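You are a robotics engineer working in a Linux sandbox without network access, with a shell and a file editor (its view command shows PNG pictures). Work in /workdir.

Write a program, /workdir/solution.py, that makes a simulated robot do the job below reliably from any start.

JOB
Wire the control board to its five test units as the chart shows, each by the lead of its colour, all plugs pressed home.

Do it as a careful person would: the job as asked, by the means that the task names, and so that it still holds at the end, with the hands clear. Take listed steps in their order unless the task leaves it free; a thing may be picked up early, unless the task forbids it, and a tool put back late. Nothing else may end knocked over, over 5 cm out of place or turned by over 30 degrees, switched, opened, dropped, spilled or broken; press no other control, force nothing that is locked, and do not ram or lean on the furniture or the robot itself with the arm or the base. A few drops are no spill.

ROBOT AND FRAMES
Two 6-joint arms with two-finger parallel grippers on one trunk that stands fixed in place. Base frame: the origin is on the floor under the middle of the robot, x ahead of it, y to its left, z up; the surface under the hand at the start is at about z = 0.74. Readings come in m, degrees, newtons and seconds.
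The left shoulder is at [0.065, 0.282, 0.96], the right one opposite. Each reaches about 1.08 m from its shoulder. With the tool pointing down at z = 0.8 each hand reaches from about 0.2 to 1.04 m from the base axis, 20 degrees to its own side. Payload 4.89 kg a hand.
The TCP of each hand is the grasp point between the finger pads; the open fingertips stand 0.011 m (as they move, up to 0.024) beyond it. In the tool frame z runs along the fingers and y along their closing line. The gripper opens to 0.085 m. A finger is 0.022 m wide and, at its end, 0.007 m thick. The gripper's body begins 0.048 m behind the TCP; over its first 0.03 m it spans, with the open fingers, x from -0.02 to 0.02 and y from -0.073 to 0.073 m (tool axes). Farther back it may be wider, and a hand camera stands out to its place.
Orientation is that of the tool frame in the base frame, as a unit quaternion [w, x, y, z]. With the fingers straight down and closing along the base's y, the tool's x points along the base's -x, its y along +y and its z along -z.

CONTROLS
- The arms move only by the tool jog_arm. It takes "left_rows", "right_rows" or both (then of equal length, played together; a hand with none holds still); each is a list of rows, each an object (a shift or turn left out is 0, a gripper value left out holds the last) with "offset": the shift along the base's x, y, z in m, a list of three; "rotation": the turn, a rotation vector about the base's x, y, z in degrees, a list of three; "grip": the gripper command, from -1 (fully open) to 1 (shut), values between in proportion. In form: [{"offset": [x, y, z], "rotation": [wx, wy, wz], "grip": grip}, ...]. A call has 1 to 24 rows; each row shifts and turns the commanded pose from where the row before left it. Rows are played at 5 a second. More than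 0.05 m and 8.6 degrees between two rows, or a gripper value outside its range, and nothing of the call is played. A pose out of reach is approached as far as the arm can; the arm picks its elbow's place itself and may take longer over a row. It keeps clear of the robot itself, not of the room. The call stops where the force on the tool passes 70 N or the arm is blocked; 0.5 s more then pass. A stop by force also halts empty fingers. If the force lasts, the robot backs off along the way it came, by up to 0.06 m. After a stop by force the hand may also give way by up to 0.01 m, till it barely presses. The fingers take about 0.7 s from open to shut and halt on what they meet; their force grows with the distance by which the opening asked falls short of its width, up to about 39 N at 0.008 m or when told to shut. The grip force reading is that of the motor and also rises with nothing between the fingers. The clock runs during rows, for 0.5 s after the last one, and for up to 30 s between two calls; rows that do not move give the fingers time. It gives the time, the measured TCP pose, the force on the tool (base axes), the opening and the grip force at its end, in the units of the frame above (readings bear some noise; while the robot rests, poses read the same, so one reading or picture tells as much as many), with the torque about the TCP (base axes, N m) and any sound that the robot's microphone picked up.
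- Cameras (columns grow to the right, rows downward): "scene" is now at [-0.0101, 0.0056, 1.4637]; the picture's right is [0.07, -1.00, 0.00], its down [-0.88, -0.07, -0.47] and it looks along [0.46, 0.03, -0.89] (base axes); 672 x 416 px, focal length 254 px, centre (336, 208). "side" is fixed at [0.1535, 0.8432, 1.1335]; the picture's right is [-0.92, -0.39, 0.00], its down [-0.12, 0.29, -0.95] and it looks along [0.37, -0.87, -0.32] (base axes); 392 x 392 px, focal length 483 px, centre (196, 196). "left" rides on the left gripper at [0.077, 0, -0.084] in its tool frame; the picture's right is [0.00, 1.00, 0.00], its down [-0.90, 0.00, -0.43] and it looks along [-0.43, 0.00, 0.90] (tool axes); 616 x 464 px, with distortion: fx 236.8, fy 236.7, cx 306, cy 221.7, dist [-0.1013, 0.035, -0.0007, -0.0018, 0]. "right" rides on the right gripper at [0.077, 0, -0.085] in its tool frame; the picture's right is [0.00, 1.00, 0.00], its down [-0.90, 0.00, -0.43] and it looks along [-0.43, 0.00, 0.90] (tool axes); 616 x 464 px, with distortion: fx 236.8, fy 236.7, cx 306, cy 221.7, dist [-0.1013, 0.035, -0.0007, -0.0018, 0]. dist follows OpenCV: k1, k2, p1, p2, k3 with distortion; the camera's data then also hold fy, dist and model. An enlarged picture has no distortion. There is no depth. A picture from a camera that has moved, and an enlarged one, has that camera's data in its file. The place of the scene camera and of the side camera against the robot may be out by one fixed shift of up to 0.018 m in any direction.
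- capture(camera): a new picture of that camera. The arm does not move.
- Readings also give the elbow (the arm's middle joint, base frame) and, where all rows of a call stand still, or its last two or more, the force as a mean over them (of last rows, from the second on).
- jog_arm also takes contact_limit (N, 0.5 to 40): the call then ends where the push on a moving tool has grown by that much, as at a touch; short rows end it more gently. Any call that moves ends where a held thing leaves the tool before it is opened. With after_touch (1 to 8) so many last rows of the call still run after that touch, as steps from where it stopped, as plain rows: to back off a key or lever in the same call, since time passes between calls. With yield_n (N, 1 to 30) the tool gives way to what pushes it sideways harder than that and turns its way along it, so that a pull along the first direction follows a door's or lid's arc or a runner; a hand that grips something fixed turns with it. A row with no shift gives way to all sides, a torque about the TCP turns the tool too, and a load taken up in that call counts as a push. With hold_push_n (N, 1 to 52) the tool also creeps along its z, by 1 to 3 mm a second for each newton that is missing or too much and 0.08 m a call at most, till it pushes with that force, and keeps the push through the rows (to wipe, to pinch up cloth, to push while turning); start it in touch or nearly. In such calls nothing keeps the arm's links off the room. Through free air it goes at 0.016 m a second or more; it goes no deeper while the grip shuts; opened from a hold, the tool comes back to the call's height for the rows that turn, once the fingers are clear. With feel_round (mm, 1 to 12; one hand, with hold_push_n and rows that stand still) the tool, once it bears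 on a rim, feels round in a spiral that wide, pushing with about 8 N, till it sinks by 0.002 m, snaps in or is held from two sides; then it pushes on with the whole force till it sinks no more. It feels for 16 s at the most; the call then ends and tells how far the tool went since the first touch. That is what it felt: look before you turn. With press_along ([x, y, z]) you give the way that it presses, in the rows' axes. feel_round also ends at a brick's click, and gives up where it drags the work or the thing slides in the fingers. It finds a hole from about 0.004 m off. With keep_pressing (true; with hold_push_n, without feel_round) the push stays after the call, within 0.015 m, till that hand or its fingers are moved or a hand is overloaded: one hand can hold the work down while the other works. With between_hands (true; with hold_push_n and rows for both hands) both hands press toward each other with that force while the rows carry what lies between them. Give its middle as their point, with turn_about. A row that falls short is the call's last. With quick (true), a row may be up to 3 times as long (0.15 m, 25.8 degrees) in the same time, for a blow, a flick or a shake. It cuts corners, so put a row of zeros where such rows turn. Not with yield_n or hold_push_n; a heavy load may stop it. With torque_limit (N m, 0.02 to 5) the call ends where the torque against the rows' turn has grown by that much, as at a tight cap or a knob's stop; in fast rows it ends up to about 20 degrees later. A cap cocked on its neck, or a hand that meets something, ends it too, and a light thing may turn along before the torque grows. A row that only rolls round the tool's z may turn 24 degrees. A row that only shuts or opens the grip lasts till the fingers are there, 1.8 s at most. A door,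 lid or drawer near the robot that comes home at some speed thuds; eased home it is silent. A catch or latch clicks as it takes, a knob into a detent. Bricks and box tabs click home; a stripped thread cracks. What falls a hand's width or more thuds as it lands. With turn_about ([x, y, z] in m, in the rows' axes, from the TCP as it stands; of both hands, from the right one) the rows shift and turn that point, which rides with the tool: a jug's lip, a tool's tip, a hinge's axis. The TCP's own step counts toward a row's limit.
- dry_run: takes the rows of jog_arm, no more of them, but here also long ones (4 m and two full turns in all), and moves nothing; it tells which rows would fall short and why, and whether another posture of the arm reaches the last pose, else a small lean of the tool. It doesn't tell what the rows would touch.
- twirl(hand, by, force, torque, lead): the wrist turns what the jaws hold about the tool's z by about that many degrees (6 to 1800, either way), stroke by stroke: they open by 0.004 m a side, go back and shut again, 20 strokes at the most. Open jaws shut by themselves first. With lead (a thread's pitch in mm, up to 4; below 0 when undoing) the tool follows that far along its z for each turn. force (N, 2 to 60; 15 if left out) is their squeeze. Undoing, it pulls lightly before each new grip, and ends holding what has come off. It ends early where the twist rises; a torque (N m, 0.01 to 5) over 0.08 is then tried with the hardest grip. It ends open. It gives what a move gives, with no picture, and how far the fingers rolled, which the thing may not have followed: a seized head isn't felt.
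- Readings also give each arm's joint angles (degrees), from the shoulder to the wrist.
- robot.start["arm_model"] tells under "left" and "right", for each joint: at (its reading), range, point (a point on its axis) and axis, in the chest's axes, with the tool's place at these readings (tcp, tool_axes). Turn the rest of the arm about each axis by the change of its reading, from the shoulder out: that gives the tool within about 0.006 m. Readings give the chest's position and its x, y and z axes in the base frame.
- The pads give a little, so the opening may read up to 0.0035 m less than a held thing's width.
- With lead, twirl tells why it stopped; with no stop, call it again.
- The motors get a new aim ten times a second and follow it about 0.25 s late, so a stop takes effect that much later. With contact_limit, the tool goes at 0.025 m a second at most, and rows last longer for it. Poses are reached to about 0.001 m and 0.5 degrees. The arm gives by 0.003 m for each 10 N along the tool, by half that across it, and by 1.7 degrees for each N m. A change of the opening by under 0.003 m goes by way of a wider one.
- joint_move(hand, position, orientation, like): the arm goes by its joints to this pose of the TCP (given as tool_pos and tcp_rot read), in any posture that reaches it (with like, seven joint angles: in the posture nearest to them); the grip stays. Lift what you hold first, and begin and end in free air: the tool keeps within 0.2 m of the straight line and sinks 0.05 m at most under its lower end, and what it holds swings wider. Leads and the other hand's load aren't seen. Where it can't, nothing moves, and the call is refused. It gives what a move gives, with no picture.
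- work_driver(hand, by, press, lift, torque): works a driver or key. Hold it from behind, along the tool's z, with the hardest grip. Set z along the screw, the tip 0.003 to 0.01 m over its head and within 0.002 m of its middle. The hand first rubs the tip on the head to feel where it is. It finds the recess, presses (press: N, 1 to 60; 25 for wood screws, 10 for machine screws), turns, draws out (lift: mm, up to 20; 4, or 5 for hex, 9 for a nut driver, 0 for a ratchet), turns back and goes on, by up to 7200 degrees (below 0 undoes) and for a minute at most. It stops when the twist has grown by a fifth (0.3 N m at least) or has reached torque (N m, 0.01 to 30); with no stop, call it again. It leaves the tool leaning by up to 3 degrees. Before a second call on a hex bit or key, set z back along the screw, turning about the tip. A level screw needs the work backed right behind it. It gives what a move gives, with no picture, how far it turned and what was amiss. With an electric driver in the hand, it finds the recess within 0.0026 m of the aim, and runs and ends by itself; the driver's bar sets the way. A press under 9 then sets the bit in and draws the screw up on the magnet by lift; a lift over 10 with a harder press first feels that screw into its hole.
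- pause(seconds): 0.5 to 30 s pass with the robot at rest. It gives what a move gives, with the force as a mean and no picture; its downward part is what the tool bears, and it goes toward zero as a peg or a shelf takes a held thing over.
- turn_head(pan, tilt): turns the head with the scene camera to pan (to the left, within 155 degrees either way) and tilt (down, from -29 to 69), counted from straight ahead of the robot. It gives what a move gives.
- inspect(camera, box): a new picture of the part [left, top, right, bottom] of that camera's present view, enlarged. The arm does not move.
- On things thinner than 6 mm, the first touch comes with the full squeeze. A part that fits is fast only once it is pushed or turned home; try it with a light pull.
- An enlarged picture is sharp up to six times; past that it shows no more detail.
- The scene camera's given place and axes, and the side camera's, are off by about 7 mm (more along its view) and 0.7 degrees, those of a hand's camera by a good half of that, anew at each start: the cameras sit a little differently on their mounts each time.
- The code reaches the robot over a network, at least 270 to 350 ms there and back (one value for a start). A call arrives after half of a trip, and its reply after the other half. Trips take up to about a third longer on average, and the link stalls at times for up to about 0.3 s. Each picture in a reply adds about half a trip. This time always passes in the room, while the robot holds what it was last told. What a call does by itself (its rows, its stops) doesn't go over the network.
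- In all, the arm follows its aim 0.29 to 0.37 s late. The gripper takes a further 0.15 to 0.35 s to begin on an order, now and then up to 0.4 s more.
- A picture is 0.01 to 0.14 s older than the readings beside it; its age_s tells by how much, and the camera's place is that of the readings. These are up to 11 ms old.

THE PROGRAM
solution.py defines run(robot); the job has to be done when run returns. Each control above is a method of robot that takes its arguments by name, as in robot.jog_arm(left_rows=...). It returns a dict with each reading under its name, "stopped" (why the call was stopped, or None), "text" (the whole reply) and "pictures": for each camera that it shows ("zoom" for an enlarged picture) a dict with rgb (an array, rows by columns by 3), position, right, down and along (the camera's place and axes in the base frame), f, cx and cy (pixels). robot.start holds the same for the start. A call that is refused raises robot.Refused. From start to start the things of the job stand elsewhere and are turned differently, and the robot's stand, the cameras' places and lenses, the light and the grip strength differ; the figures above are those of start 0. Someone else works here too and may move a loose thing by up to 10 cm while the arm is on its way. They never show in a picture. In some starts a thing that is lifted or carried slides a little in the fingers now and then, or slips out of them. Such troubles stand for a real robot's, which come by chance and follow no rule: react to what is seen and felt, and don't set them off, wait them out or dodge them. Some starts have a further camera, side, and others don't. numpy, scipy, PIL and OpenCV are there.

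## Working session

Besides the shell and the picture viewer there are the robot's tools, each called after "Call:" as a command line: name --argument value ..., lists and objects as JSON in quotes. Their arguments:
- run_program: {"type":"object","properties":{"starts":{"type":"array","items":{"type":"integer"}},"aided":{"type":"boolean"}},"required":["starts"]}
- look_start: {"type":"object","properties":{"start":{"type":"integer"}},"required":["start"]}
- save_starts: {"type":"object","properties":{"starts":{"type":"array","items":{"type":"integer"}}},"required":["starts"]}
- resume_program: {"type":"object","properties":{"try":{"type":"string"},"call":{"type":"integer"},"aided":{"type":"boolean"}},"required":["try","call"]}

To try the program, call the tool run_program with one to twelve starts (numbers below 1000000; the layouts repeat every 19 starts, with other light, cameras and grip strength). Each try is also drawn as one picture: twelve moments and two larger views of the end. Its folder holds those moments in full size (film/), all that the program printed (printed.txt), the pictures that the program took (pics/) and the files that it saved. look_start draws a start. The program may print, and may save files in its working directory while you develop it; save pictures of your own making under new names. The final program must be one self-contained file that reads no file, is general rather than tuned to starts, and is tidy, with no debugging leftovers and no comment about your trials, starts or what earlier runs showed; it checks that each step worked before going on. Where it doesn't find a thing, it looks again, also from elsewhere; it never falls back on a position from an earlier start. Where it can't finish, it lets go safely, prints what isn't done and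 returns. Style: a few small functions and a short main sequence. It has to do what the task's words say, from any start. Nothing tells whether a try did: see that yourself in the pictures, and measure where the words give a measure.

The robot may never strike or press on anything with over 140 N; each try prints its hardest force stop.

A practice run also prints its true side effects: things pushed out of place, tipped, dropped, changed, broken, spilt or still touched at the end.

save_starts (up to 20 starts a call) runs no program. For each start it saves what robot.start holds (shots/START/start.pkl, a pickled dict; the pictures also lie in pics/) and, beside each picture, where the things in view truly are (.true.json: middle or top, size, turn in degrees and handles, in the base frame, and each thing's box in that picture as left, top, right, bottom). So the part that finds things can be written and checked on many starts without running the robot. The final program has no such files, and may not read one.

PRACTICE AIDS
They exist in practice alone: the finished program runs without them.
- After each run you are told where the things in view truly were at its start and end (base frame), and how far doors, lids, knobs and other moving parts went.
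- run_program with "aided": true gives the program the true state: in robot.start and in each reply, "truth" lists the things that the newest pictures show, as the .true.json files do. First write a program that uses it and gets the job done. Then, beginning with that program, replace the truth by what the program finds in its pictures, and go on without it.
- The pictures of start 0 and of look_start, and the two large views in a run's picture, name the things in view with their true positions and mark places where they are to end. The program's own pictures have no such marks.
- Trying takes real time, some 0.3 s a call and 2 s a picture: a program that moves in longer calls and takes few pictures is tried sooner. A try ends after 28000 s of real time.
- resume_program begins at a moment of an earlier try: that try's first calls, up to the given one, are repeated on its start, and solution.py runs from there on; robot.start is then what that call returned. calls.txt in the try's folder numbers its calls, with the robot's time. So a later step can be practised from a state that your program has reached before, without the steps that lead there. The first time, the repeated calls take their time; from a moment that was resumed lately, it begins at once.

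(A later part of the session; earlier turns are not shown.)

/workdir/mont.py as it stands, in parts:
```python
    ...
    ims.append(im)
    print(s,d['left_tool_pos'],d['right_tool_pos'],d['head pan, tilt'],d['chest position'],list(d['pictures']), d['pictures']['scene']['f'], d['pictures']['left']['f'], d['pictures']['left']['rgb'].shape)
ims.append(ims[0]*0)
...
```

View /workdir/runs/002_start0/pics/001_zoom.png

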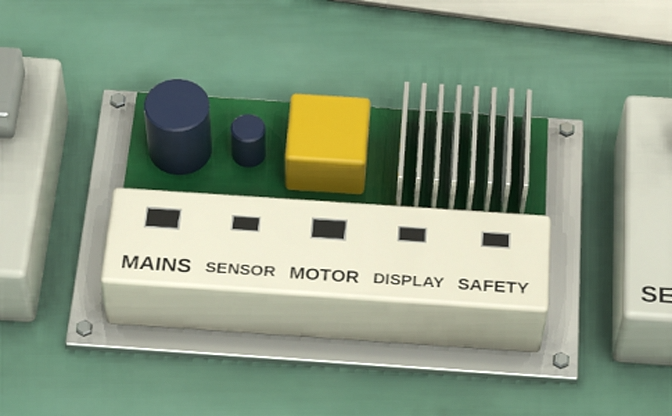

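View /workdir/runs/002_start0/pics/002_zoom.png

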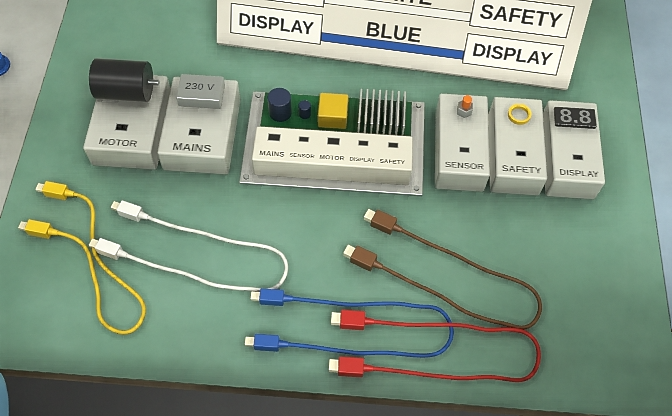

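View /workdir/runs/002_start0/pics/006_left.png

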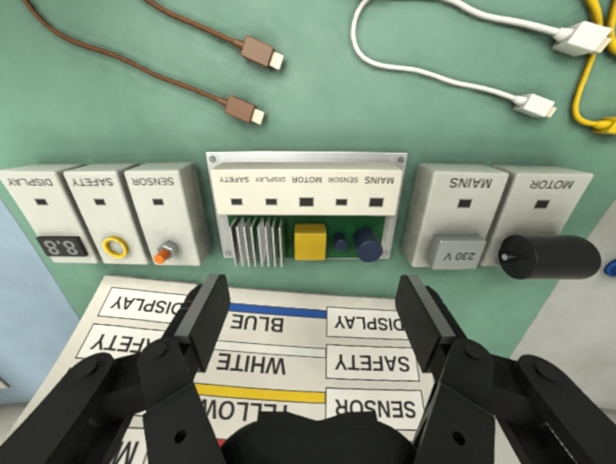

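View /workdir/runs/002_start0/pics/010_zoom.png

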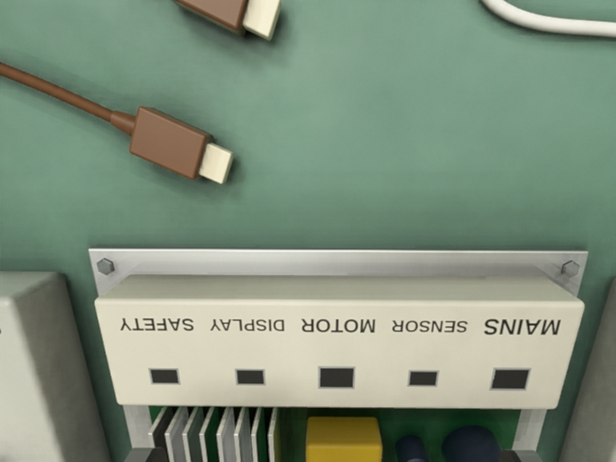

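View /workdir/runs/002_start0/pics/014_left.png

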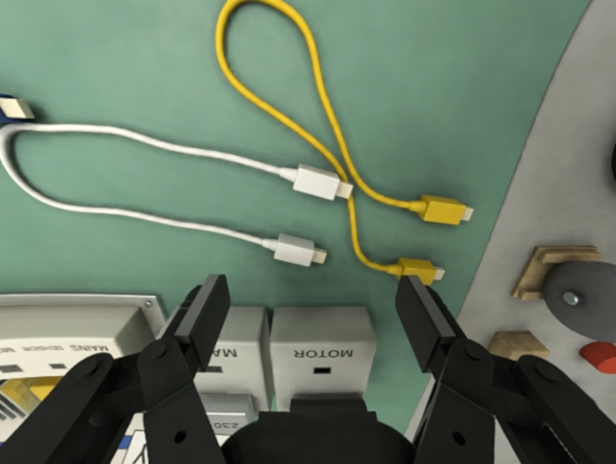

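View /workdir/runs/002_start0/pics/015_zoom.png

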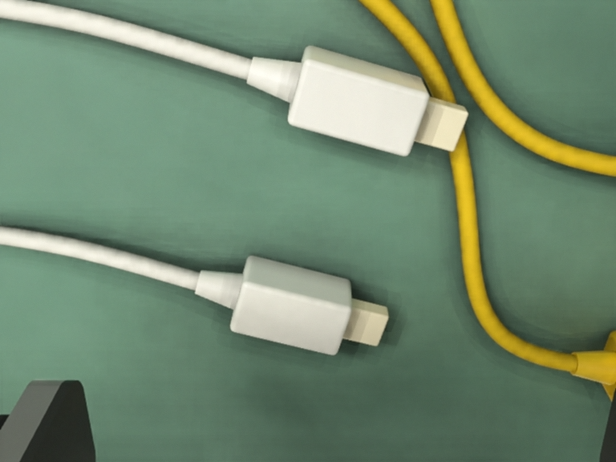

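View /workdir/runs/002_start0/film.png

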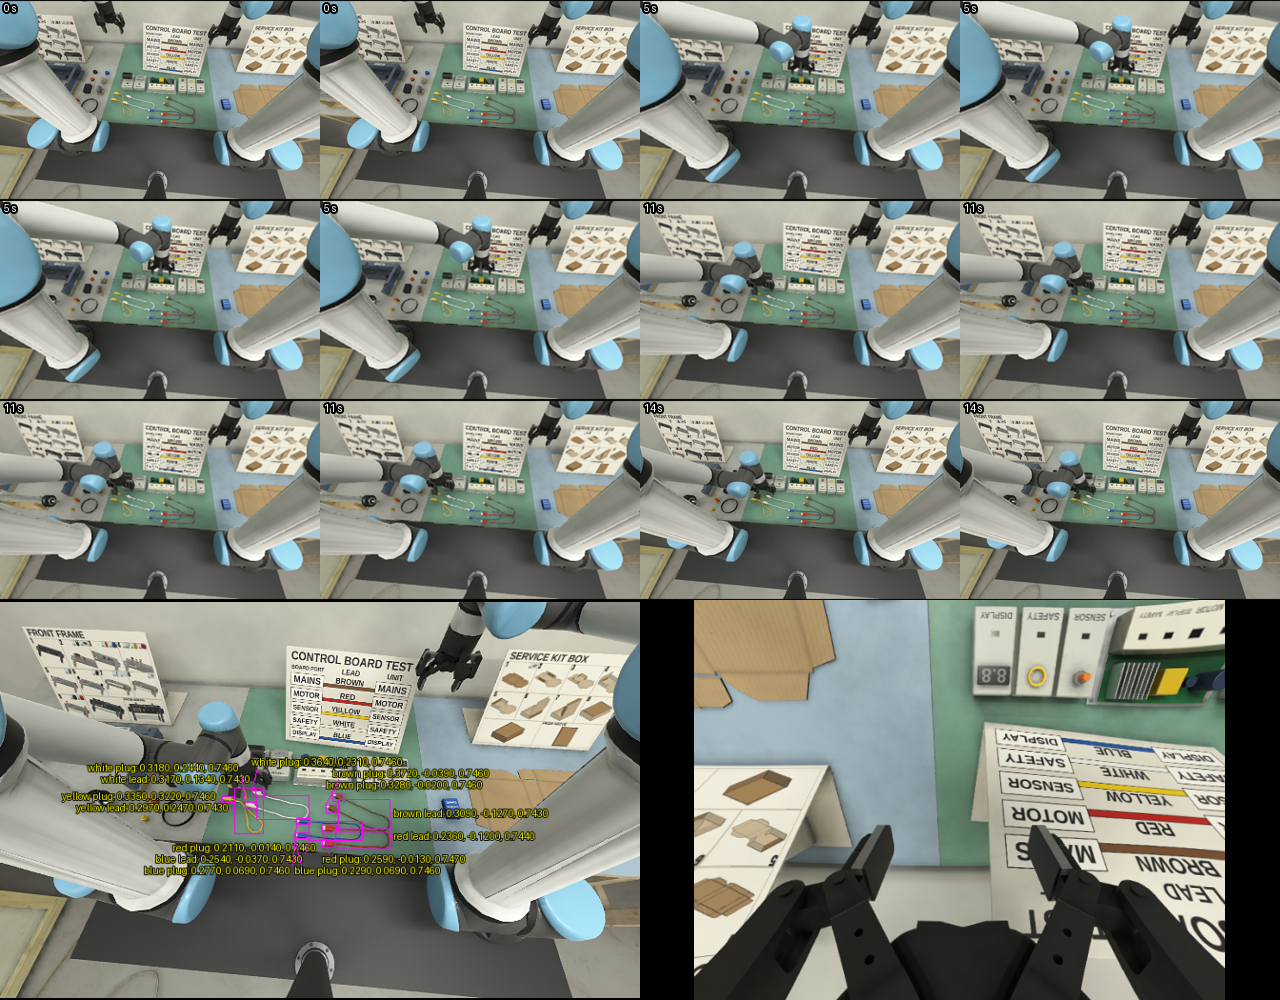

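```bash
cd /workdir; cat > lib0.py <<'E'
import numpy as np, pickle, os, time
from scipy.spatial.transform import Rotation as R
LOG=[]
def pose(r,h):
    q=r[h+'_tcp_rot']; return np.array(r[h+'_tool_pos']), R.from_quat([q[1],q[2],q[3],q[0]])
DOWN=R.from_quat([0,1,0,0])
def ori(yaw,tilt):
    return R.from_euler('z',yaw,degrees=True)*R.from_euler('y',-tilt,degrees=True)*DOWN
def brief(r,h):
    print('t',r['time_s'],h,r[h+'_tool_pos'],r[h+'_tcp_rot'],'F',r[h+'_force'],'T',r[h+'_torque'],'gap',r[h+'_finger_gap'],r[h+'_grasp_force'],'q',r[h+'_joint angles'],'stop',r['stopped'])
    known=('time_s','left_','right_','chest','head pan','left joints','right joints')
    for l in r['text'].split('\n'):
        if not l.startswith(known): print('   |',l)
class B:
    def __init__(s,robot): s.robot=robot; s.r=robot.start
    def jog(s,h,rows,**k):
        while rows:
            s.r=s.robot.jog_arm(**{h+'_rows':rows[:24]},**k); rows=rows[24:]
            brief(s.r,h)
        return s.r
    def go(s,h,p,rot,grip=None,step=0.04,hold=0,**k):
        p0,r0=pose(s.r,h)
        d=np.array(p)-p0; w=(rot*r0.inv()).as_rotvec(degrees=True)
        n=int(max(1,np.ceil(np.linalg.norm(d)/step),np.ceil(np.linalg.norm(w)/8)))
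        rows=[{'offset':list(d/n),'rotation':list(w/n)} for i in range(n)]+[{}]*hold
        if grip is not None: rows[0]['grip']=grip
        return s.jog(h,rows,**k)
    def shot(s,cam,box=None,tag=''):
        z=s.robot.capture(camera=cam) if box is None else s.robot.inspect(camera=cam,box=box)
        p=z['pictures'][cam if box is None else 'zoom']
        LOG.append(dict(tag=tag,cam=cam,box=box,pic=p,r={k:v for k,v in s.r.items() if k!='pictures'},truth=z.get('truth'),keys=list(z)))
        pickle.dump(LOG,open('log.pkl','wb'))
        return z
E
cat > exp.py <<'E'
def run(robot):
    print(os.getcwd(), os.listdir('.'))
    b=B(robot)
    b.go('left',[0.45,0.45,1.05],DOWN)
    b.go('right',[0.45,-0.25,1.0],DOWN)
    z=b.shot('right'); print(z.keys(), z['text'])
    for p,yaw,tilt in [([0.45,0,0.86],0,0),([0.45,0,0.86],-60,0),([0.45,0,0.86],60,0),([0.45,0,0.86],0,20),([0.45,0,0.85],0,45),([0.45,-0.16,0.85],0,45),([0.45,-0.16,0.86],0,0),([0.45,0.18,0.86],0,0),([0.45,0.18,0.85],0,45)]:
        b.go('right',p,ori(yaw,tilt),hold=3)
        b.shot('right',[106,40,506,340])
    b.go('right',[0.35,0.1,0.86],ori(0,0),grip=0.8,hold=5)
    b.shot('right')
    b.shot('right',[206,200,406,350])
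    b.go('right',[0.35,0.1,0.86],ori(0,0),grip=1,hold=5)
    b.shot('right',[206,200,406,350])
    b.shot('side')
    b.shot('scene')
    b.go('right',[0.36,0.06,0.79],ori(0,0),hold=2)
    b.go('right',[0.36,0.06,0.755],ori(0,0),contact_limit=3,step=0.002)
    b.jog('right',[{},{},{}])
    b.shot('side',[200,180,392,372])
    b.jog('right',[{'offset':[0,0,-0.001]},{},{},{}])
    b.jog('right',[{'offset':[0,0,-0.001]},{},{},{}])
    b.jog('right',[{'offset':[0,0,-0.001]},{},{},{}])
    b.go('right',[0.36,0.06,0.79],ori(0,0),hold=2)
    b.go('right',[0.36,0.06,0.79],ori(-90,45),grip=0.3,hold=2)
    b.go('right',[0.36,0.06,0.755],ori(-90,45),contact_limit=3,step=0.002)
    b.jog('right',[{},{},{}])
    b.shot('scene',[260,140,400,260])
    b.shot('right')
    b.shot('side')
    b.go('right',[0.36,0.06,0.82],ori(-90,45))
E
cat lib0.py exp.py > solution.py
```

```text
(no output)
```

Call:
run_program --starts '[0]'

```text
start 0: the program ran to its end; ended at 75 s after 43 calls; force stops 0; side effects: none; picture: runs/003_start0/film.png
truly, at the start (base frame, m): brown lead middle [0.309, -0.127, 0.743]; brown plug middle [0.328, -0.02, 0.746], turned -23.0 degrees; brown plug middle [0.372, -0.039, 0.746], turned -23.0 degrees; red lead middle [0.236, -0.12, 0.744]; red plug middle [0.211, -0.014, 0.746], turned 1.0 degrees; red plug middle [0.259, -0.013, 0.747], turned 0.0 degrees; yellow lead middle [0.297, 0.247, 0.743]; yellow plug middle [0.335, 0.322, 0.746], turned -7.0 degrees; yellow plug middle [0.383, 0.316, 0.746], turned -8.0 degrees; white lead middle [0.317, 0.134, 0.743]; white plug middle [0.318, 0.244, 0.746], turned -16.0 degrees; white plug middle [0.364, 0.231, 0.746], turned -16.0 degrees; blue lead middle [0.254, -0.037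, 0.743]; blue plug middle [0.229, 0.069, 0.746], turned 0.0 degrees; blue plug middle [0.277, 0.069, 0.746], turned 0.0 degrees; wiring chart middle [0.68, -0.045, 0.873], turned -95.0 degrees
truly, at the end (base frame, m): brown lead middle [0.309, -0.127, 0.743]; brown plug middle [0.328, -0.02, 0.746], turned -23.0 degrees; brown plug middle [0.372, -0.039, 0.746], turned -23.0 degrees; red lead middle [0.236, -0.12, 0.744]; red plug middle [0.211, -0.014, 0.746], turned 1.0 degrees; red plug middle [0.259, -0.013, 0.747], turned 0.0 degrees; yellow lead middle [0.297, 0.247, 0.743]; yellow plug middle [0.335, 0.322, 0.746], turned -7.0 degrees; yellow plug middle [0.383, 0.316, 0.746], turned -8.0 degrees; white lead middle [0.317, 0.134, 0.743]; white plug middle [0.318, 0.244, 0.746], turned -16.0 degrees; white plug middle [0.364, 0.231, 0.746], turned -16.0 degrees; blue lead middle [0.254, -0.037, 0.743]; blue plug middle [0.229, 0.069, 0.746], turned 0.0 degrees; blue plug middle [0.277, 0.069, 0.746], turned 0.0 degrees; thumb bolt middle [0.475, 0.43, 0.763], turned -90.0 degrees
] T [0.0, 0.0, -0.02] gap 0.0 28.1 q [44.4, 28.3, 0.0, 112.5, 141.2, 90.2, 44.8] stop None
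t 52.3 right [0.36, 0.0582, 0.7639] [-0.001, -0.001, 1.0, 0.0] F [0.3, 0.4, -0.5] T [-0.04, 0.0, 0.0] gap 0.0 27.5 q [44.1, 31.1, 0.0, 113.1, 144.2, 89.9, 44.1] stop stopped in row 15 (right hand): the force on the tool changed by as much as was asked; the commanded pose now lies on the row's line, as far along as the tool got
   | stopped in row 15 (right hand): the force on the tool changed by as much as was asked; the commanded pose now lies on the row's line, as far along as the tool got
t 54.0 right [0.3599, 0.0583, 0.7639] [-0.001, -0.001, 1.0, 0.0] F [-0.8, -0.7, 0.4] T [0.0, -0.03, 0.0] gap 0.0 28.0 q [44.1, 31.1, 0.0, 113.1, 144.2, 89.9, 44.1] stop None
t 56.4 right [0.3599, 0.0583, 0.7639] [-0.001, -0.001, 1.0, 0.0] F [-0.9, -0.3, 2.3] T [-0.06, 0.0, -0.01] gap 0.0 27.2 q [44.2, 31.1, 0.0, 113.2, 144.2, 89.9, 44.1] stop None
t 58.2 right [0.3599, 0.0583, 0.7638] [-0.001, -0.001, 1.0, 0.0] F [-1.0, -1.0, 5.4] T [-0.03, -0.02, 0.0] gap 0.0 27.7 q [44.2, 31.1, 0.0, 113.2, 144.2, 90.0, 44.1] stop None
t 60.0 right [0.3599, 0.0583, 0.7638] [-0.001, -0.001, 1.0, 0.0] F [-1.3, -1.4, 8.5] T [-0.02, 0.04, 0.0] gap 0.0 27.7 q [44.2, 31.1, 0.0, 113.1, 144.2, 90.0, 44.1] stop None
t 61.6 right [0.3608, 0.0602, 0.7868] [0.001, -0.001, 1.0, -0.004] F [0.6, 0.0, 1.2] T [0.03, 0.03, 0.02] gap 0.0 27.4 q [44.4, 28.7, 0.0, 112.1, 140.6, 90.3, 44.3] stop None
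t 65.7 right [0.3588, 0.0595, 0.79] [0.273, 0.654, 0.653, -0.267] F [-0.4, -1.1, 0.7] T [0.01, 0.0, 0.01] gap 0.0299 0.1 q [54.7, 46.3, 0.0, 79.6, 86.9, 114.5, 153.5] stop None
t 69.7 right [0.3603, 0.06, 0.7644] [0.271, 0.653, 0.654, -0.27] F [-0.7, 0.4, 1.2] T [-0.01, -0.02, 0.05] gap 0.0299 0.0 q [54.5, 48.6, 0.0, 79.6, 89.0, 114.3, 153.1] stop stopped in row 16 (right hand): the force on the tool changed by as much as was asked; the commanded pose now lies on the row's line, as far along as the tool got
   | stopped in row 16 (right hand): the force on the tool changed by as much as was asked; the commanded pose now lies on the row's line, as far along as the tool got
t 71.3 right [0.3604, 0.06, 0.7644] [0.27, 0.653, 0.654, -0.271] F [-0.6, -0.6, 0.2] T [0.0, 0.0, 0.03] gap 0.0299 0.0 q [54.5, 48.6, 0.0, 79.6, 89.1, 114.3, 153.1] stop None
t 74.8 right [0.3584, 0.0587, 0.8207] [0.272, 0.654, 0.651, -0.272] F [-0.6, -0.3, -0.4] T [0.0, -0.02, 0.0] gap 0.0299 0.1 q [54.5, 44.1, 0.0, 78.4, 83.0, 114.2, 153.6] stop None
```

```bash
cd /workdir; d=$(ls -d runs/* | tail -1); echo $d; ls $d $d/pics; cat $d/printed.txt | cut -c1-300
```

```text
runs/003_start0
runs/003_start0:
calls.txt
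film
film.png
log.pkl
pics
printed.txt
solution.py

runs/003_start0/pics:
000_left.json
000_left.png
000_right.json
000_right.png
000_scene.json
000_scene.png
000_side.json
000_side.png
003_right.json
003_right.png
006_zoom.json
006_zoom.png
008_zoom.json
008_zoom.png
011_zoom.json
011_zoom.png
013_zoom.json
013_zoom.png
016_zoom.json
016_zoom.png
018_zoom.json
018_zoom.png
021_zoom.json
021_zoom.png
023_zoom.json
023_zoom.png
026_zoom.json
026_zoom.png
028_right.json
028_right.png
029_zoom.json
029_zoom.png
032_zoom.json
032_zoom.png
033_side.json
033_side.png
034_scene.json
034_scene.png
039_zoom.json
039_zoom.png
050_zoom.json
050_zoom.png
051_right.json
051_right.png
052_side.json
052_side.png
/workdir/runs/003_start0 ['.link', 'solution.py', 'printed.txt', 'pics']
t 2.1 left [0.4504, 0.4502, 1.0493] [0.002, 0.0, 1.0, -0.002] F [0.2, -0.4, 0.2] T [-0.03, 0.01, -0.02] gap 0.0851 0.0 q [-24.6, -16.0, 0.0, 117.4, 101.5, 89.8, -24.5] stop None
t 4.1 right [0.4505, -0.25, 1.0005] [0.002, 0.0, 1.0, 0.0] F [-0.9, -1.1, -0.1] T [0.01, 0.02, -0.05] gap 0.0851 0.0 q [5.2, -8.6, 0.0, 119.2, 110.8, 90.0, 5.2] stop None
dict_keys(['stopped', 'text', 'taken', 'pictures']) taken
t 7.9 right [0.4496, -0.0009, 0.8589] [-0.003, 0.0, 1.0, 0.0] F [0.0, 0.7, -0.5] T [0.01, -0.01, 0.0] gap 0.0851 0.2 q [33.5, 21.8, 0.0, 108.4, 130.0, 89.9, 33.5] stop None
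t 11.7 right [0.4507, -0.0, 0.86] [0.001, 0.499, 0.866, 0.002] F [-0.2, 0.3, -0.2] T [0.0, 0.01, 0.0] gap 0.0851 0.2 q [33.6, 21.8, 0.0, 108.5, 130.4, 90.0, 93.5] stop None
t 16.9 right [0.4498, -0.0001, 0.8611] [0.002, -0.499, 0.866, -0.001] F [0.3, 0.2, 0.9] T [0.02, -0.01, 0.01] gap 0.0851 0.1 q [33.7, 21.6, 0.0, 108.5, 130.3, 90.1, -26.2] stop None
t 20.6 right [0.4498, 0.0003, 0.8597] [0.174, 0.0, 0.985, -0.001] F [-0.4, -0.2, 0.3] T [-0.01, -0.02, 0.0] gap 0.0851 0.1 q [39.0, 20.9, 0.0, 118.5, 155.2, 102.6, 37.3] stop None
t 23.6 right [0.4506, -0.001, 0.8503] [0.383, -0.001, 0.924, 0.001] F [-0.7, -0.1, 0.8] T [0.01, 0.0, -0.01] gap 0.0851 0.2 q [45.8, 30.9, 0.0, 126.1, 192.0, 120.4, 35.9] stop None
t 26.6 right [0.4493, -0.16, 0.849] [0.383, 0.003, 0.924, 0.0] F [-0.3, -0.8, -0.4] T [0.0, 0.02, 0.0] gap 0.0851 0.2 q [26.8, 25.9, 0.0, 146.6, 214.2, 108.6, 19.9] stop None
t 30.1 right [0.4494, -0.1597, 0.8611] [-0.001, -0.002, 1.0, 0.001] F [0.6, -0.2, 0.4] T [0.04, -0.04, 0.02] gap 0.0851 0.1 q [17.1, 9.5, 0.0, 125.2, 134.7, 89.9, 16.9] stop None
t 34.1 right [0.4513, 0.1806, 0.8592] [-0.001, 0.003, 1.0, -0.002] F [-0.4, -0.7, -0.3] T [0.0, 0.03, -0.02] gap 0.0851 0.1 q [46.1, 38.3, 0.0, 81.1, 119.2, 90.0, 46.4] stop None
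t 37.4 right [0.4508, 0.1793, 0.8512] [0.383, -0.003, 0.924, 0.001] F [-0.5, 0.5, 0.1] T [0.0, 0.02, 0.02] gap 0.0851 0.0 q [57.7, 41.9, 0.0, 98.2, 168.4, 126.6, 47.9] stop None
t 41.1 right [0.3504, 0.1013, 0.8602] [-0.001, -0.001, 1.0, 0.0] F [0.1, -0.4, 0.9] T [0.0, 0.01, 0.0] gap 0.0084 0.1 q [47.9, 24.4, 0.0, 104.3, 128.6, 89.9, 47.8] stop None
t 44.5 right [0.3493, 0.1004, 0.86] [-0.001, -0.001, 1.0, 0.0] F [0.1, 0.3, 0.2] T [-0.01, 0.0, 0.02] gap 0.0 27.7 q [47.9, 24.2, 0.0, 104.5, 128.7, 89.9, 47.8] stop None
t 48.5 right [0.3604, 0.0604, 0.7889] [0.003, 0.003, 1.0, 0.001] F [0.4, -0.6, 0.5] T [0.0, 0.0, -0.02] gap 0.0 28.1 q [44.4, 28.3, 0.0, 112.5, 141.2, 90.2, 44.8] stop None
t 52.3 right [0.36, 0.0582, 0.7639] [-0.001, -0.001, 1.0, 0.0] F [0.3, 0.4, -0.5] T [-0.04, 0.0, 0.0] gap 0.0 27.5 q [44.1, 31.1, 0.0, 113.1, 144.2, 89.9, 44.1] stop stopped in row 15 (right hand): the force on the tool changed by as much as was asked; the commanded pose now lies on the row's line, 
   | stopped in row 15 (right hand): the force on the tool changed by as much as was asked; the commanded pose now lies on the row's line, as far along as the tool got
t 54.0 right [0.3599, 0.0583, 0.7639] [-0.001, -0.001, 1.0, 0.0] F [-0.8, -0.7, 0.4] T [0.0, -0.03, 0.0] gap 0.0 28.0 q [44.1, 31.1, 0.0, 113.1, 144.2, 89.9, 44.1] stop None
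t 56.4 right [0.3599, 0.0583, 0.7639] [-0.001, -0.001, 1.0, 0.0] F [-0.9, -0.3, 2.3] T [-0.06, 0.0, -0.01] gap 0.0 27.2 q [44.2, 31.1, 0.0, 113.2, 144.2, 89.9, 44.1] stop None
t 58.2 right [0.3599, 0.0583, 0.7638] [-0.001, -0.001, 1.0, 0.0] F [-1.0, -1.0, 5.4] T [-0.03, -0.02, 0.0] gap 0.0 27.7 q [44.2, 31.1, 0.0, 113.2, 144.2, 90.0, 44.1] stop None
t 60.0 right [0.3599, 0.0583, 0.7638] [-0.001, -0.001, 1.0, 0.0] F [-1.3, -1.4, 8.5] T [-0.02, 0.04, 0.0] gap 0.0 27.7 q [44.2, 31.1, 0.0, 113.1, 144.2, 90.0, 44.1] stop None
t 61.6 right [0.3608, 0.0602, 0.7868] [0.001, -0.001, 1.0, -0.004] F [0.6, 0.0, 1.2] T [0.03, 0.03, 0.02] gap 0.0 27.4 q [44.4, 28.7, 0.0, 112.1, 140.6, 90.3, 44.3] stop None
t 65.7 right [0.3588, 0.0595, 0.79] [0.273, 0.654, 0.653, -0.267] F [-0.4, -1.1, 0.7] T [0.01, 0.0, 0.01] gap 0.0299 0.1 q [54.7, 46.3, 0.0, 79.6, 86.9, 114.5, 153.5] stop None
t 69.7 right [0.3603, 0.06, 0.7644] [0.271, 0.653, 0.654, -0.27] F [-0.7, 0.4, 1.2] T [-0.01, -0.02, 0.05] gap 0.0299 0.0 q [54.5, 48.6, 0.0, 79.6, 89.0, 114.3, 153.1] stop stopped in row 16 (right hand): the force on the tool changed by as much as was asked; the commanded pose now lies on the row's
   | stopped in row 16 (right hand): the force on the tool changed by as much as was asked; the commanded pose now lies on the row's line, as far along as the tool got
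t 71.3 right [0.3604, 0.06, 0.7644] [0.27, 0.653, 0.654, -0.271] F [-0.6, -0.6, 0.2] T [0.0, 0.0, 0.03] gap 0.0299 0.0 q [54.5, 48.6, 0.0, 79.6, 89.1, 114.3, 153.1] stop None
t 74.8 right [0.3584, 0.0587, 0.8207] [0.272, 0.654, 0.651, -0.272] F [-0.6, -0.3, -0.4] T [0.0, -0.02, 0.0] gap 0.0299 0.1 q [54.5, 44.1, 0.0, 78.4, 83.0, 114.2, 153.6] stop None
```

```bash
cd /workdir; cat > sheet.py <<'E'
import sys, pickle, cv2, numpy as np
def sheet(ims,cols,out,w=616,h=464,labels=None):
    t=[]
    for i,im in enumerate(ims):
        s=min(w/im.shape[1],h/im.shape[0]); im=cv2.resize(im,None,fx=s,fy=s,interpolation=cv2.INTER_AREA if s<1 else cv2.INTER_CUBIC)
        c=np.zeros((h,w,3),np.uint8); c[:im.shape[0],:im.shape[1]]=im[:h,:w]
        if labels: cv2.putText(c,str(labels[i]),(4,18),0,0.55,(255,0,255),2)
        t.append(c)
    while len(t)%cols: t.append(t[0]*0)
    cv2.imwrite(out,np.vstack([np.hstack(t[i:i+cols]) for i in range(0,len(t),cols)])[...,::-1])
if __name__=='__main__':
    L=pickle.load(open(sys.argv[1]+'/log.pkl','rb'))
    idx=eval(sys.argv[2]) if len(sys.argv)>2 else range(len(L))
    idx=[i for i in idx if i<len(L)]
    cols=int(sys.argv[3]) if len(sys.argv)>3 else 3
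    w=int(sys.argv[4]) if len(sys.argv)>4 else 616
    sheet([L[i]['pic']['rgb'] for i in idx],cols,'v/s.png',w=w,h=w*464//616,labels=[f"{i} {L[i]['cam']} {L[i]['tag']}" for i in idx])
    print(len(L))
E
python3 sheet.py runs/003_start0 "range(1,10)"; cp v/s.png v/s1.png; python3 sheet.py runs/003_start0 "range(10,19)"
```

```text
19
19
```

View /workdir/v/s1.png

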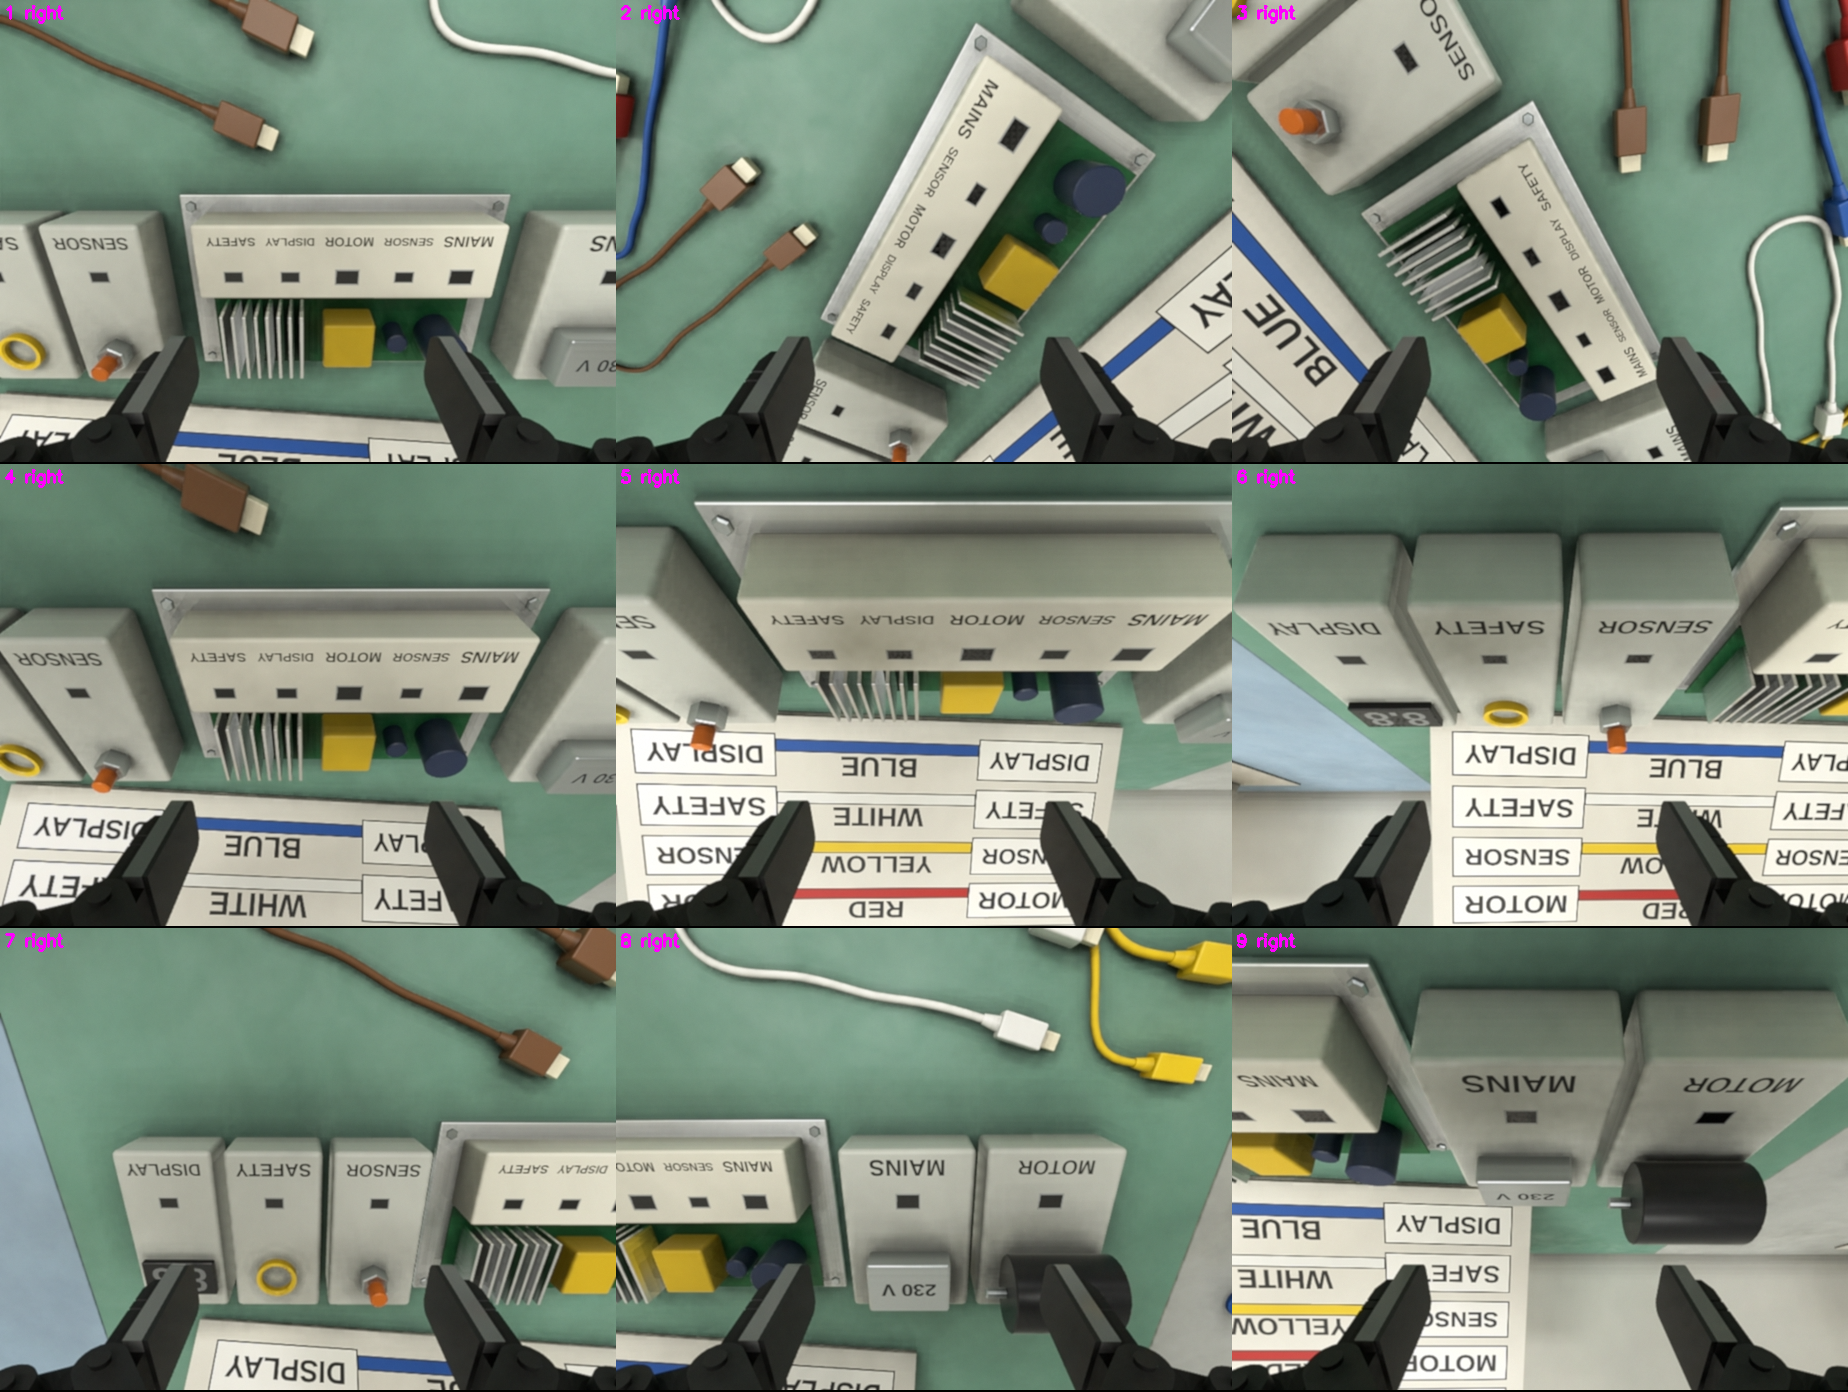

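View /workdir/v/s.png

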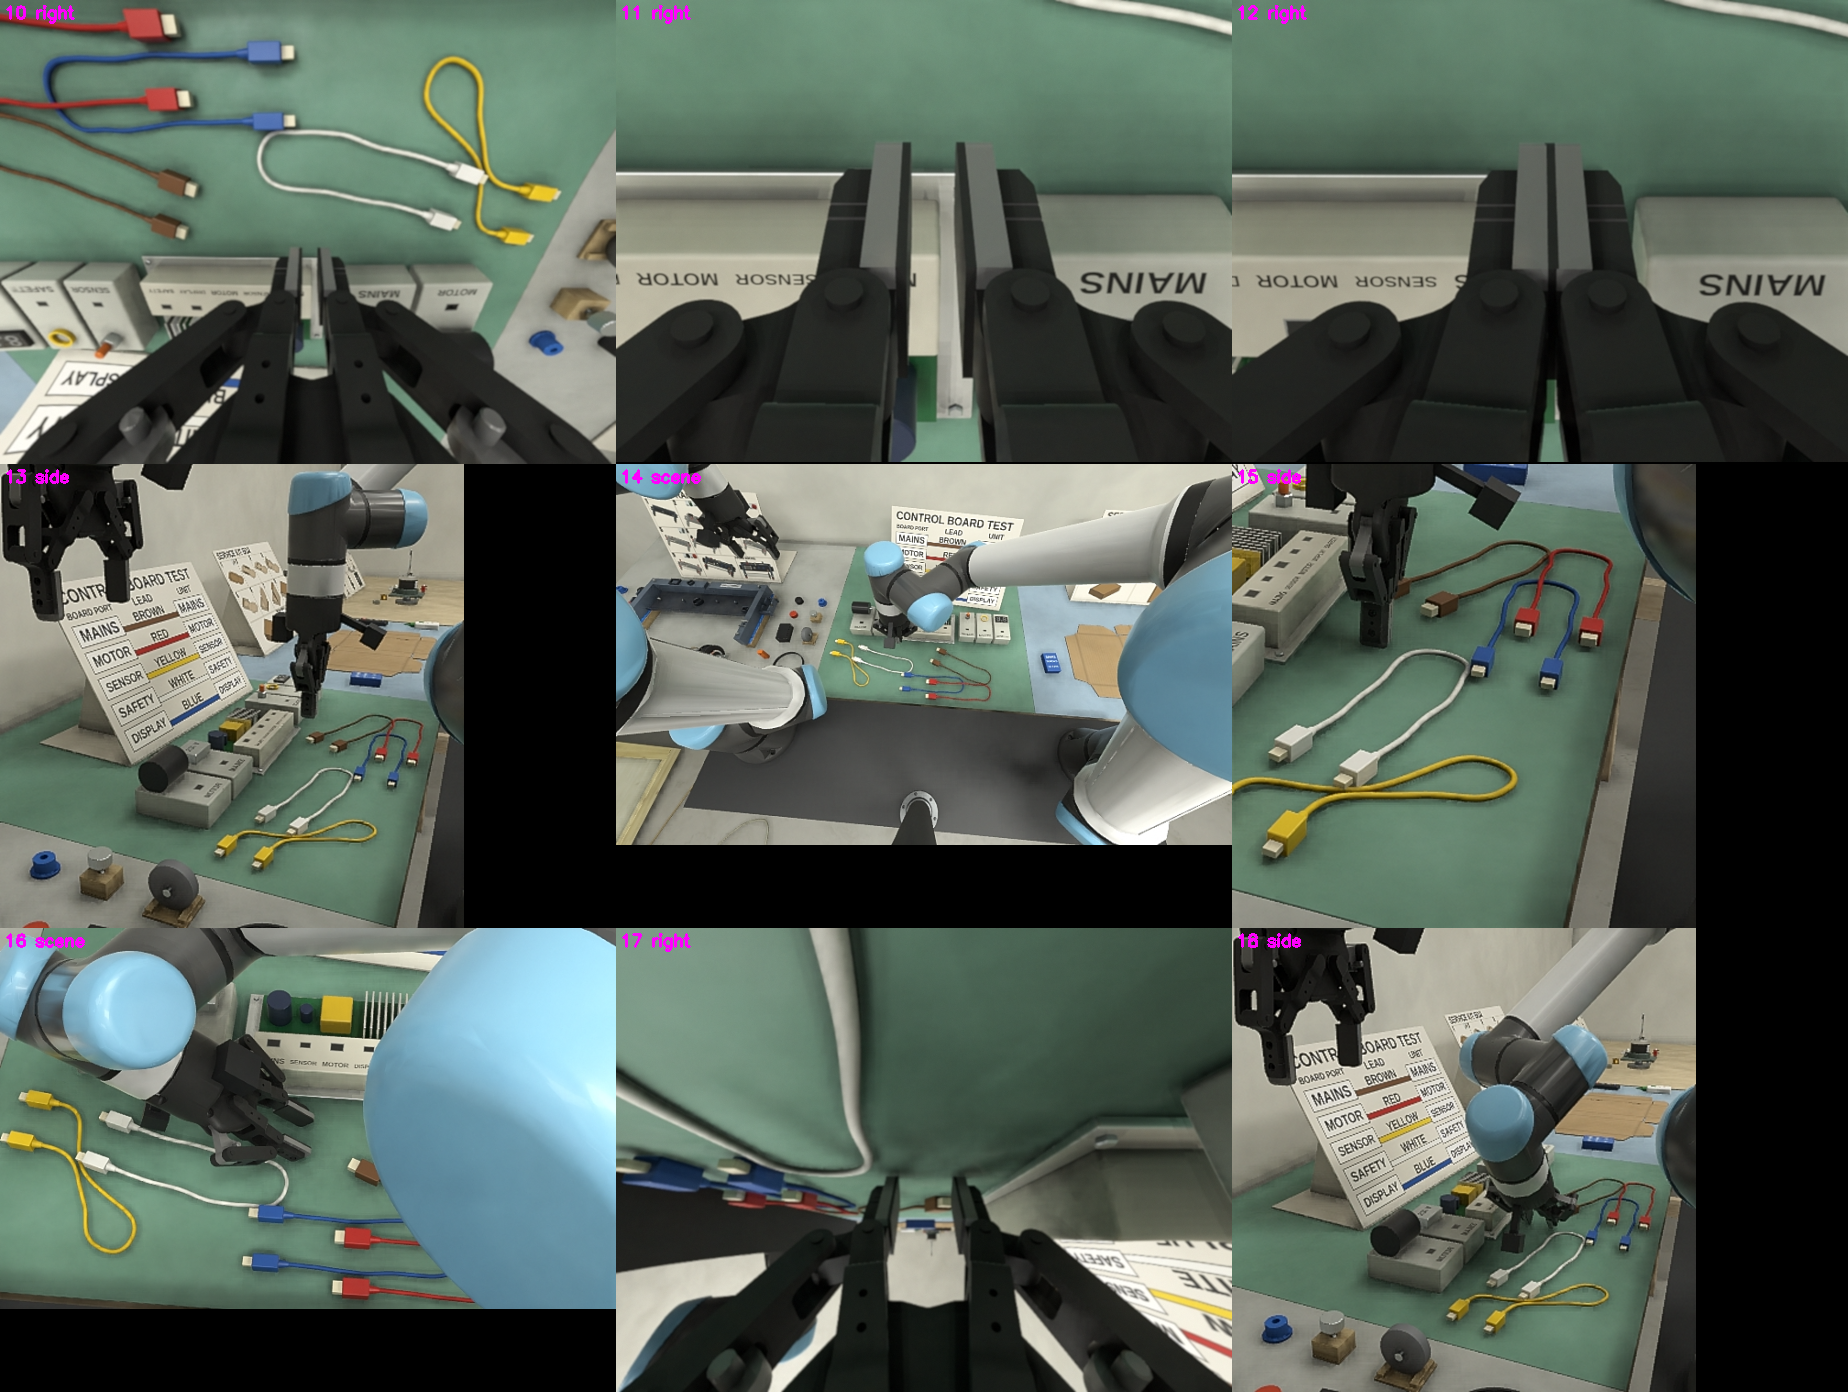

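```bash
cd /workdir; cat > tri.py <<'E'
import pickle, numpy as np, cv2
from scipy.optimize import least_squares
from scipy.spatial.transform import Rotation as R
L=pickle.load(open('runs/003_start0/log.pkl','rb'))
def proj(p,X):
    d=np.asarray(X)-p['position']; return np.stack([p['cx']+p['f']*(d@p['right'])/(d@p['along']),p['cy']+p['f']*(d@p['down'])/(d@p['along'])],-1)
# manual: index: socket -> px (sheet coords minus tile origin)
man={1:{'b4':(233,277),'b3':(290,277),'b2':(347,277),'b1':(404,277),'b0':(461,277),'sen':(99,277)},
2:{'b0':(1014-616,134),'b1':(975-616,194),'b2':(943-616,246),'b3':(914-616,291),'b4':(888-616,331),'sen':(838-616,411)},
3:{'sen':(1405-1232,58),'b4':(1500-1232,207),'b3':(1531-1232,257),'b2':(1559-1232,301),'b1':(1583-1232,340),'b0':(1605-1232,375),'mai':(1655-1232,453)},
4:{'sen':(78,693-464),'b4':(225,693-464),'b3':(287,693-464),'b2':(349,693-464),'b1':(411,693-464),'b0':(474,693-464)},
5:{'b4':(822-616,654-464),'b3':(899-616,654-464),'b2':(977-616,654-464),'b1':(1055-616,654-464),'b0':(1132-616,654-464),'sen':(637-616,654-464)},
6:{'dis':(1351-1232,660-464),'saf':(1494-1232,659-464),'sen':(1638-1232,658-464),'b4':(1823-1232,657-464)},
7:{'dis':(169,1203-928),'saf':(274,1203-928),'sen':(379,1203-928),'b4':(513,1204-928),'b3':(569,1204-928)},
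8:{'b2':(642-616,1202-928),'b1':(698-616,1202-928),'b0':(755-616,1202-928),'mai':(907-616,1202-928),'mot':(1050-616,1201-928)},
9:{'b0':(1313-1232,1116-928),'mai':(1520-1232,1117-928),'mot':(1714-1232,1118-928)}}
obs=[]
for i,m in man.items():
    g=cv2.cvtColor(L[i]['pic']['rgb'],cv2.COLOR_RGB2GRAY).astype(float)
    for k,(u,v) in m.items():
        a,b=22,(14 if i not in(2,3) else 20)
        if i in (2,3): a=20
        u0,v0=max(u-a,0),max(v-b,0)
        w=g[v0:v+b+1,u0:u+a+1]; bg=np.percentile(w,70); lo=g[v-1:v+2,u-2:u+3].mean()
        al=np.clip((bg-w)/(bg-lo),0,1)
        n,lab=cv2.connectedComponents((al>0.4).astype(np.uint8)); mk=cv2.dilate((lab==lab[v-v0,u-u0]).astype(np.uint8),np.ones((3,3)))
        al=np.clip(al*1.5-0.15,0,1)*mk; yy,xx=np.mgrid[:w.shape[0],:w.shape[1]]
        obs.append((i,k,u0+(al*xx).sum()/al.sum(),v0+(al*yy).sum()/al.sum()))
names=sorted({o[1] for o in obs})
def res(x,off=0.5):
    X=x[6:].reshape(-1,3); r=[]
    for i,k,u,v in obs:
        p=L[i]['pic']; M=np.stack([p['right'],p['down'],p['along']],1)
        M2=M@R.from_rotvec(x[3:6]).as_matrix(); c=p['position']+M@x[:3]
        d=M2.T@(X[names.index(k)]-c)
        r+=[p['cx']+p['f']*d[0]/d[2]-u-off,p['cy']+p['f']*d[1]/d[2]-v-off]
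    return np.array(r)
for off in (0,0.5):
    s=least_squares(res,np.r_[np.zeros(6),np.tile([0.45,0,0.775],len(names))],args=(off,),loss='soft_l1',f_scale=0.3)
    print(off,'rms',np.sqrt(np.mean(s.fun**2)),'t mm',s.x[:3]*1e3,'r deg',np.degrees(s.x[3:6]))
    C=np.linalg.inv(s.jac.T@s.jac)*np.mean(s.fun**2); print('sd',np.sqrt(np.diag(C))[:9]*1e3)
    for n,X in zip(names,s.x[6:].reshape(-1,3)): print(n,X.round(5))
print(s.fun.round(2))
for l in L[:10]:
    q=l['r']['right_tcp_rot']; Rt=R.from_quat([q[1],q[2],q[3],q[0]]).as_matrix(); p=l['pic']
    print(Rt.T@(p['position']-l['r']['right_tool_pos']),Rt.T@p['along'],Rt.T@p['right'],p['f'],p['cx'],p['cy'])
pickle.dump(s.x,open('cal0.pkl','wb'))
E
python3 tri.py
```

```text
0 rms 0.20747123477300913 t mm [-0.76781122  0.67303598 -5.84481122] r deg [ 0.25940111 -0.31220963 -0.12674565]
sd [0.12583541 0.19736386 0.069742   0.90949284 0.59761796 0.30536353
 0.08934307 0.07746106 0.12443325]
b0 [0.44989 0.0858  0.77699]
b1 [0.44992 0.05385 0.777  ]
b2 [0.44984 0.02187 0.77701]
b3 [ 0.44985 -0.0102   0.77699]
b4 [ 0.44987 -0.04217  0.777  ]
dis [ 0.44977 -0.2382   0.7771 ]
mai [0.4499  0.1719  0.77698]
mot [0.45031 0.25206 0.77671]
saf [ 0.44983 -0.17825  0.77701]
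sen [ 0.44964 -0.11816  0.77716]
0.5 rms 0.22474975941919606 t mm [-0.89467295  0.56186942 -5.79245659] r deg [ 0.30960685 -0.35480335 -0.12378628]
sd [0.14187714 0.22190446 0.07877701 1.01021614 0.67127222 0.34154584
 0.10271252 0.09051472 0.14615166]
b0 [0.4499  0.08577 0.77695]
b1 [0.44992 0.05383 0.77699]
b2 [0.44983 0.02186 0.77702]
b3 [ 0.4499  -0.01021  0.77692]
b4 [ 0.44992 -0.0422   0.77693]
dis [ 0.44978 -0.23824  0.77704]
mai [0.44992 0.17189 0.77694]
mot [0.45033 0.25202 0.77669]
saf [ 0.44986 -0.17826  0.77697]
sen [ 0.44962 -0.1182   0.77714]
[ 0.05 -0.02 -0.01 -0.08  0.06 -0.14  0.16 -0.03  0.09 -0.07 -0.11 -0.24
 -0.36  0.25 -0.15  0.13 -0.24  0.24 -0.13  0.19 -0.03  0.18 -0.42  0.28
 -0.23 -0.04 -0.44  0.02 -0.3  -0.04 -0.1   0.03 -0.23 -0.02 -0.23 -0.18
 -0.09 -0.25  0.18  0.42  0.09  0.5   0.02  0.4   0.03  0.47  0.09  0.46
  0.01  0.48 -0.13 -0.06  0.17 -0.24  0.03 -0.02  0.06 -0.19  0.26 -0.25
  0.23 -0.    0.12 -0.    0.12 -0.    0.04 -0.17  0.19 -0.35 -0.18 -0.06
 -0.17 -0.01  0.02 -0.31  0.04 -0.05  0.12 -0.13  0.15 -0.18 -0.04 -0.08
 -0.31 -0.22 -0.35 -0.27 -0.34  0.08  0.73  0.26  0.44  0.26  0.2   0.  ]
[ 0.07706138  0.0017     -0.08480892] [-4.27286567e-01  1.00000000e-04  9.04216373e-01] [-1.40318879e-03  1.00000000e+00 -7.94393622e-04] 236.8 306.0 221.7
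[ 0.07731281  0.0017     -0.08523766] [-4.31719878e-01 -9.00000000e-04  9.02025940e-01] [-2.29935861e-03  1.00000000e+00 -1.13798076e-04] 337.4 305.9 279.6
[ 0.07873519  0.00057967 -0.08507745] [-0.42976042 -0.00102348  0.90299089] [-1.33448399e-03  9.99961865e-01  4.66118031e-04] 337.4 305.9 279.6
[ 0.07541062  0.0009283  -0.08519047] [-4.30574979e-01 -5.16674909e-04  9.02573864e-01] [-2.38334852e-03  9.99919496e-01 -6.25696073e-04] 337.4 305.9 279.6
[ 0.07730881  0.00145925 -0.08514263] [-4.31439835e-01 -3.73792156e-04  9.02114726e-01] [-1.95269575e-03  1.00000027e+00 -5.32214428e-04] 337.4 305.9 279.6
[ 0.07646522  0.00180523 -0.08516902] [-0.43053733 -0.0011238   0.90255192] [-2.07263148e-03  1.00000121e+00  2.09111545e-04] 337.4 305.9 279.6
[ 0.07661751  0.00137851 -0.08574297] [-4.30261703e-01  8.57667865e-04  9.02695597e-01] [-3.97667106e-04  1.00001752e+00 -1.16265530e-03] 337.4 305.9 279.6
[ 0.07726528  0.00157937 -0.08524296] [-4.31310288e-01 -5.26962238e-04  9.02241663e-01] [-1.49780941e-03  1.00000420e+00 -9.89936060e-05] 337.4 305.9 279.6
[ 0.07698184  0.00139655 -0.08545341] [-0.43091397  0.00169113  0.9023456 ] [-5.99530407e-04  1.00002078e+00 -2.20724110e-03] 337.4 305.9 279.6
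[ 0.07667349  0.00152002 -0.08538077] [-0.42940586 -0.00279333  0.90311672] [-0.00145326  1.00000321  0.00237468] 337.4 305.9 279.6
```

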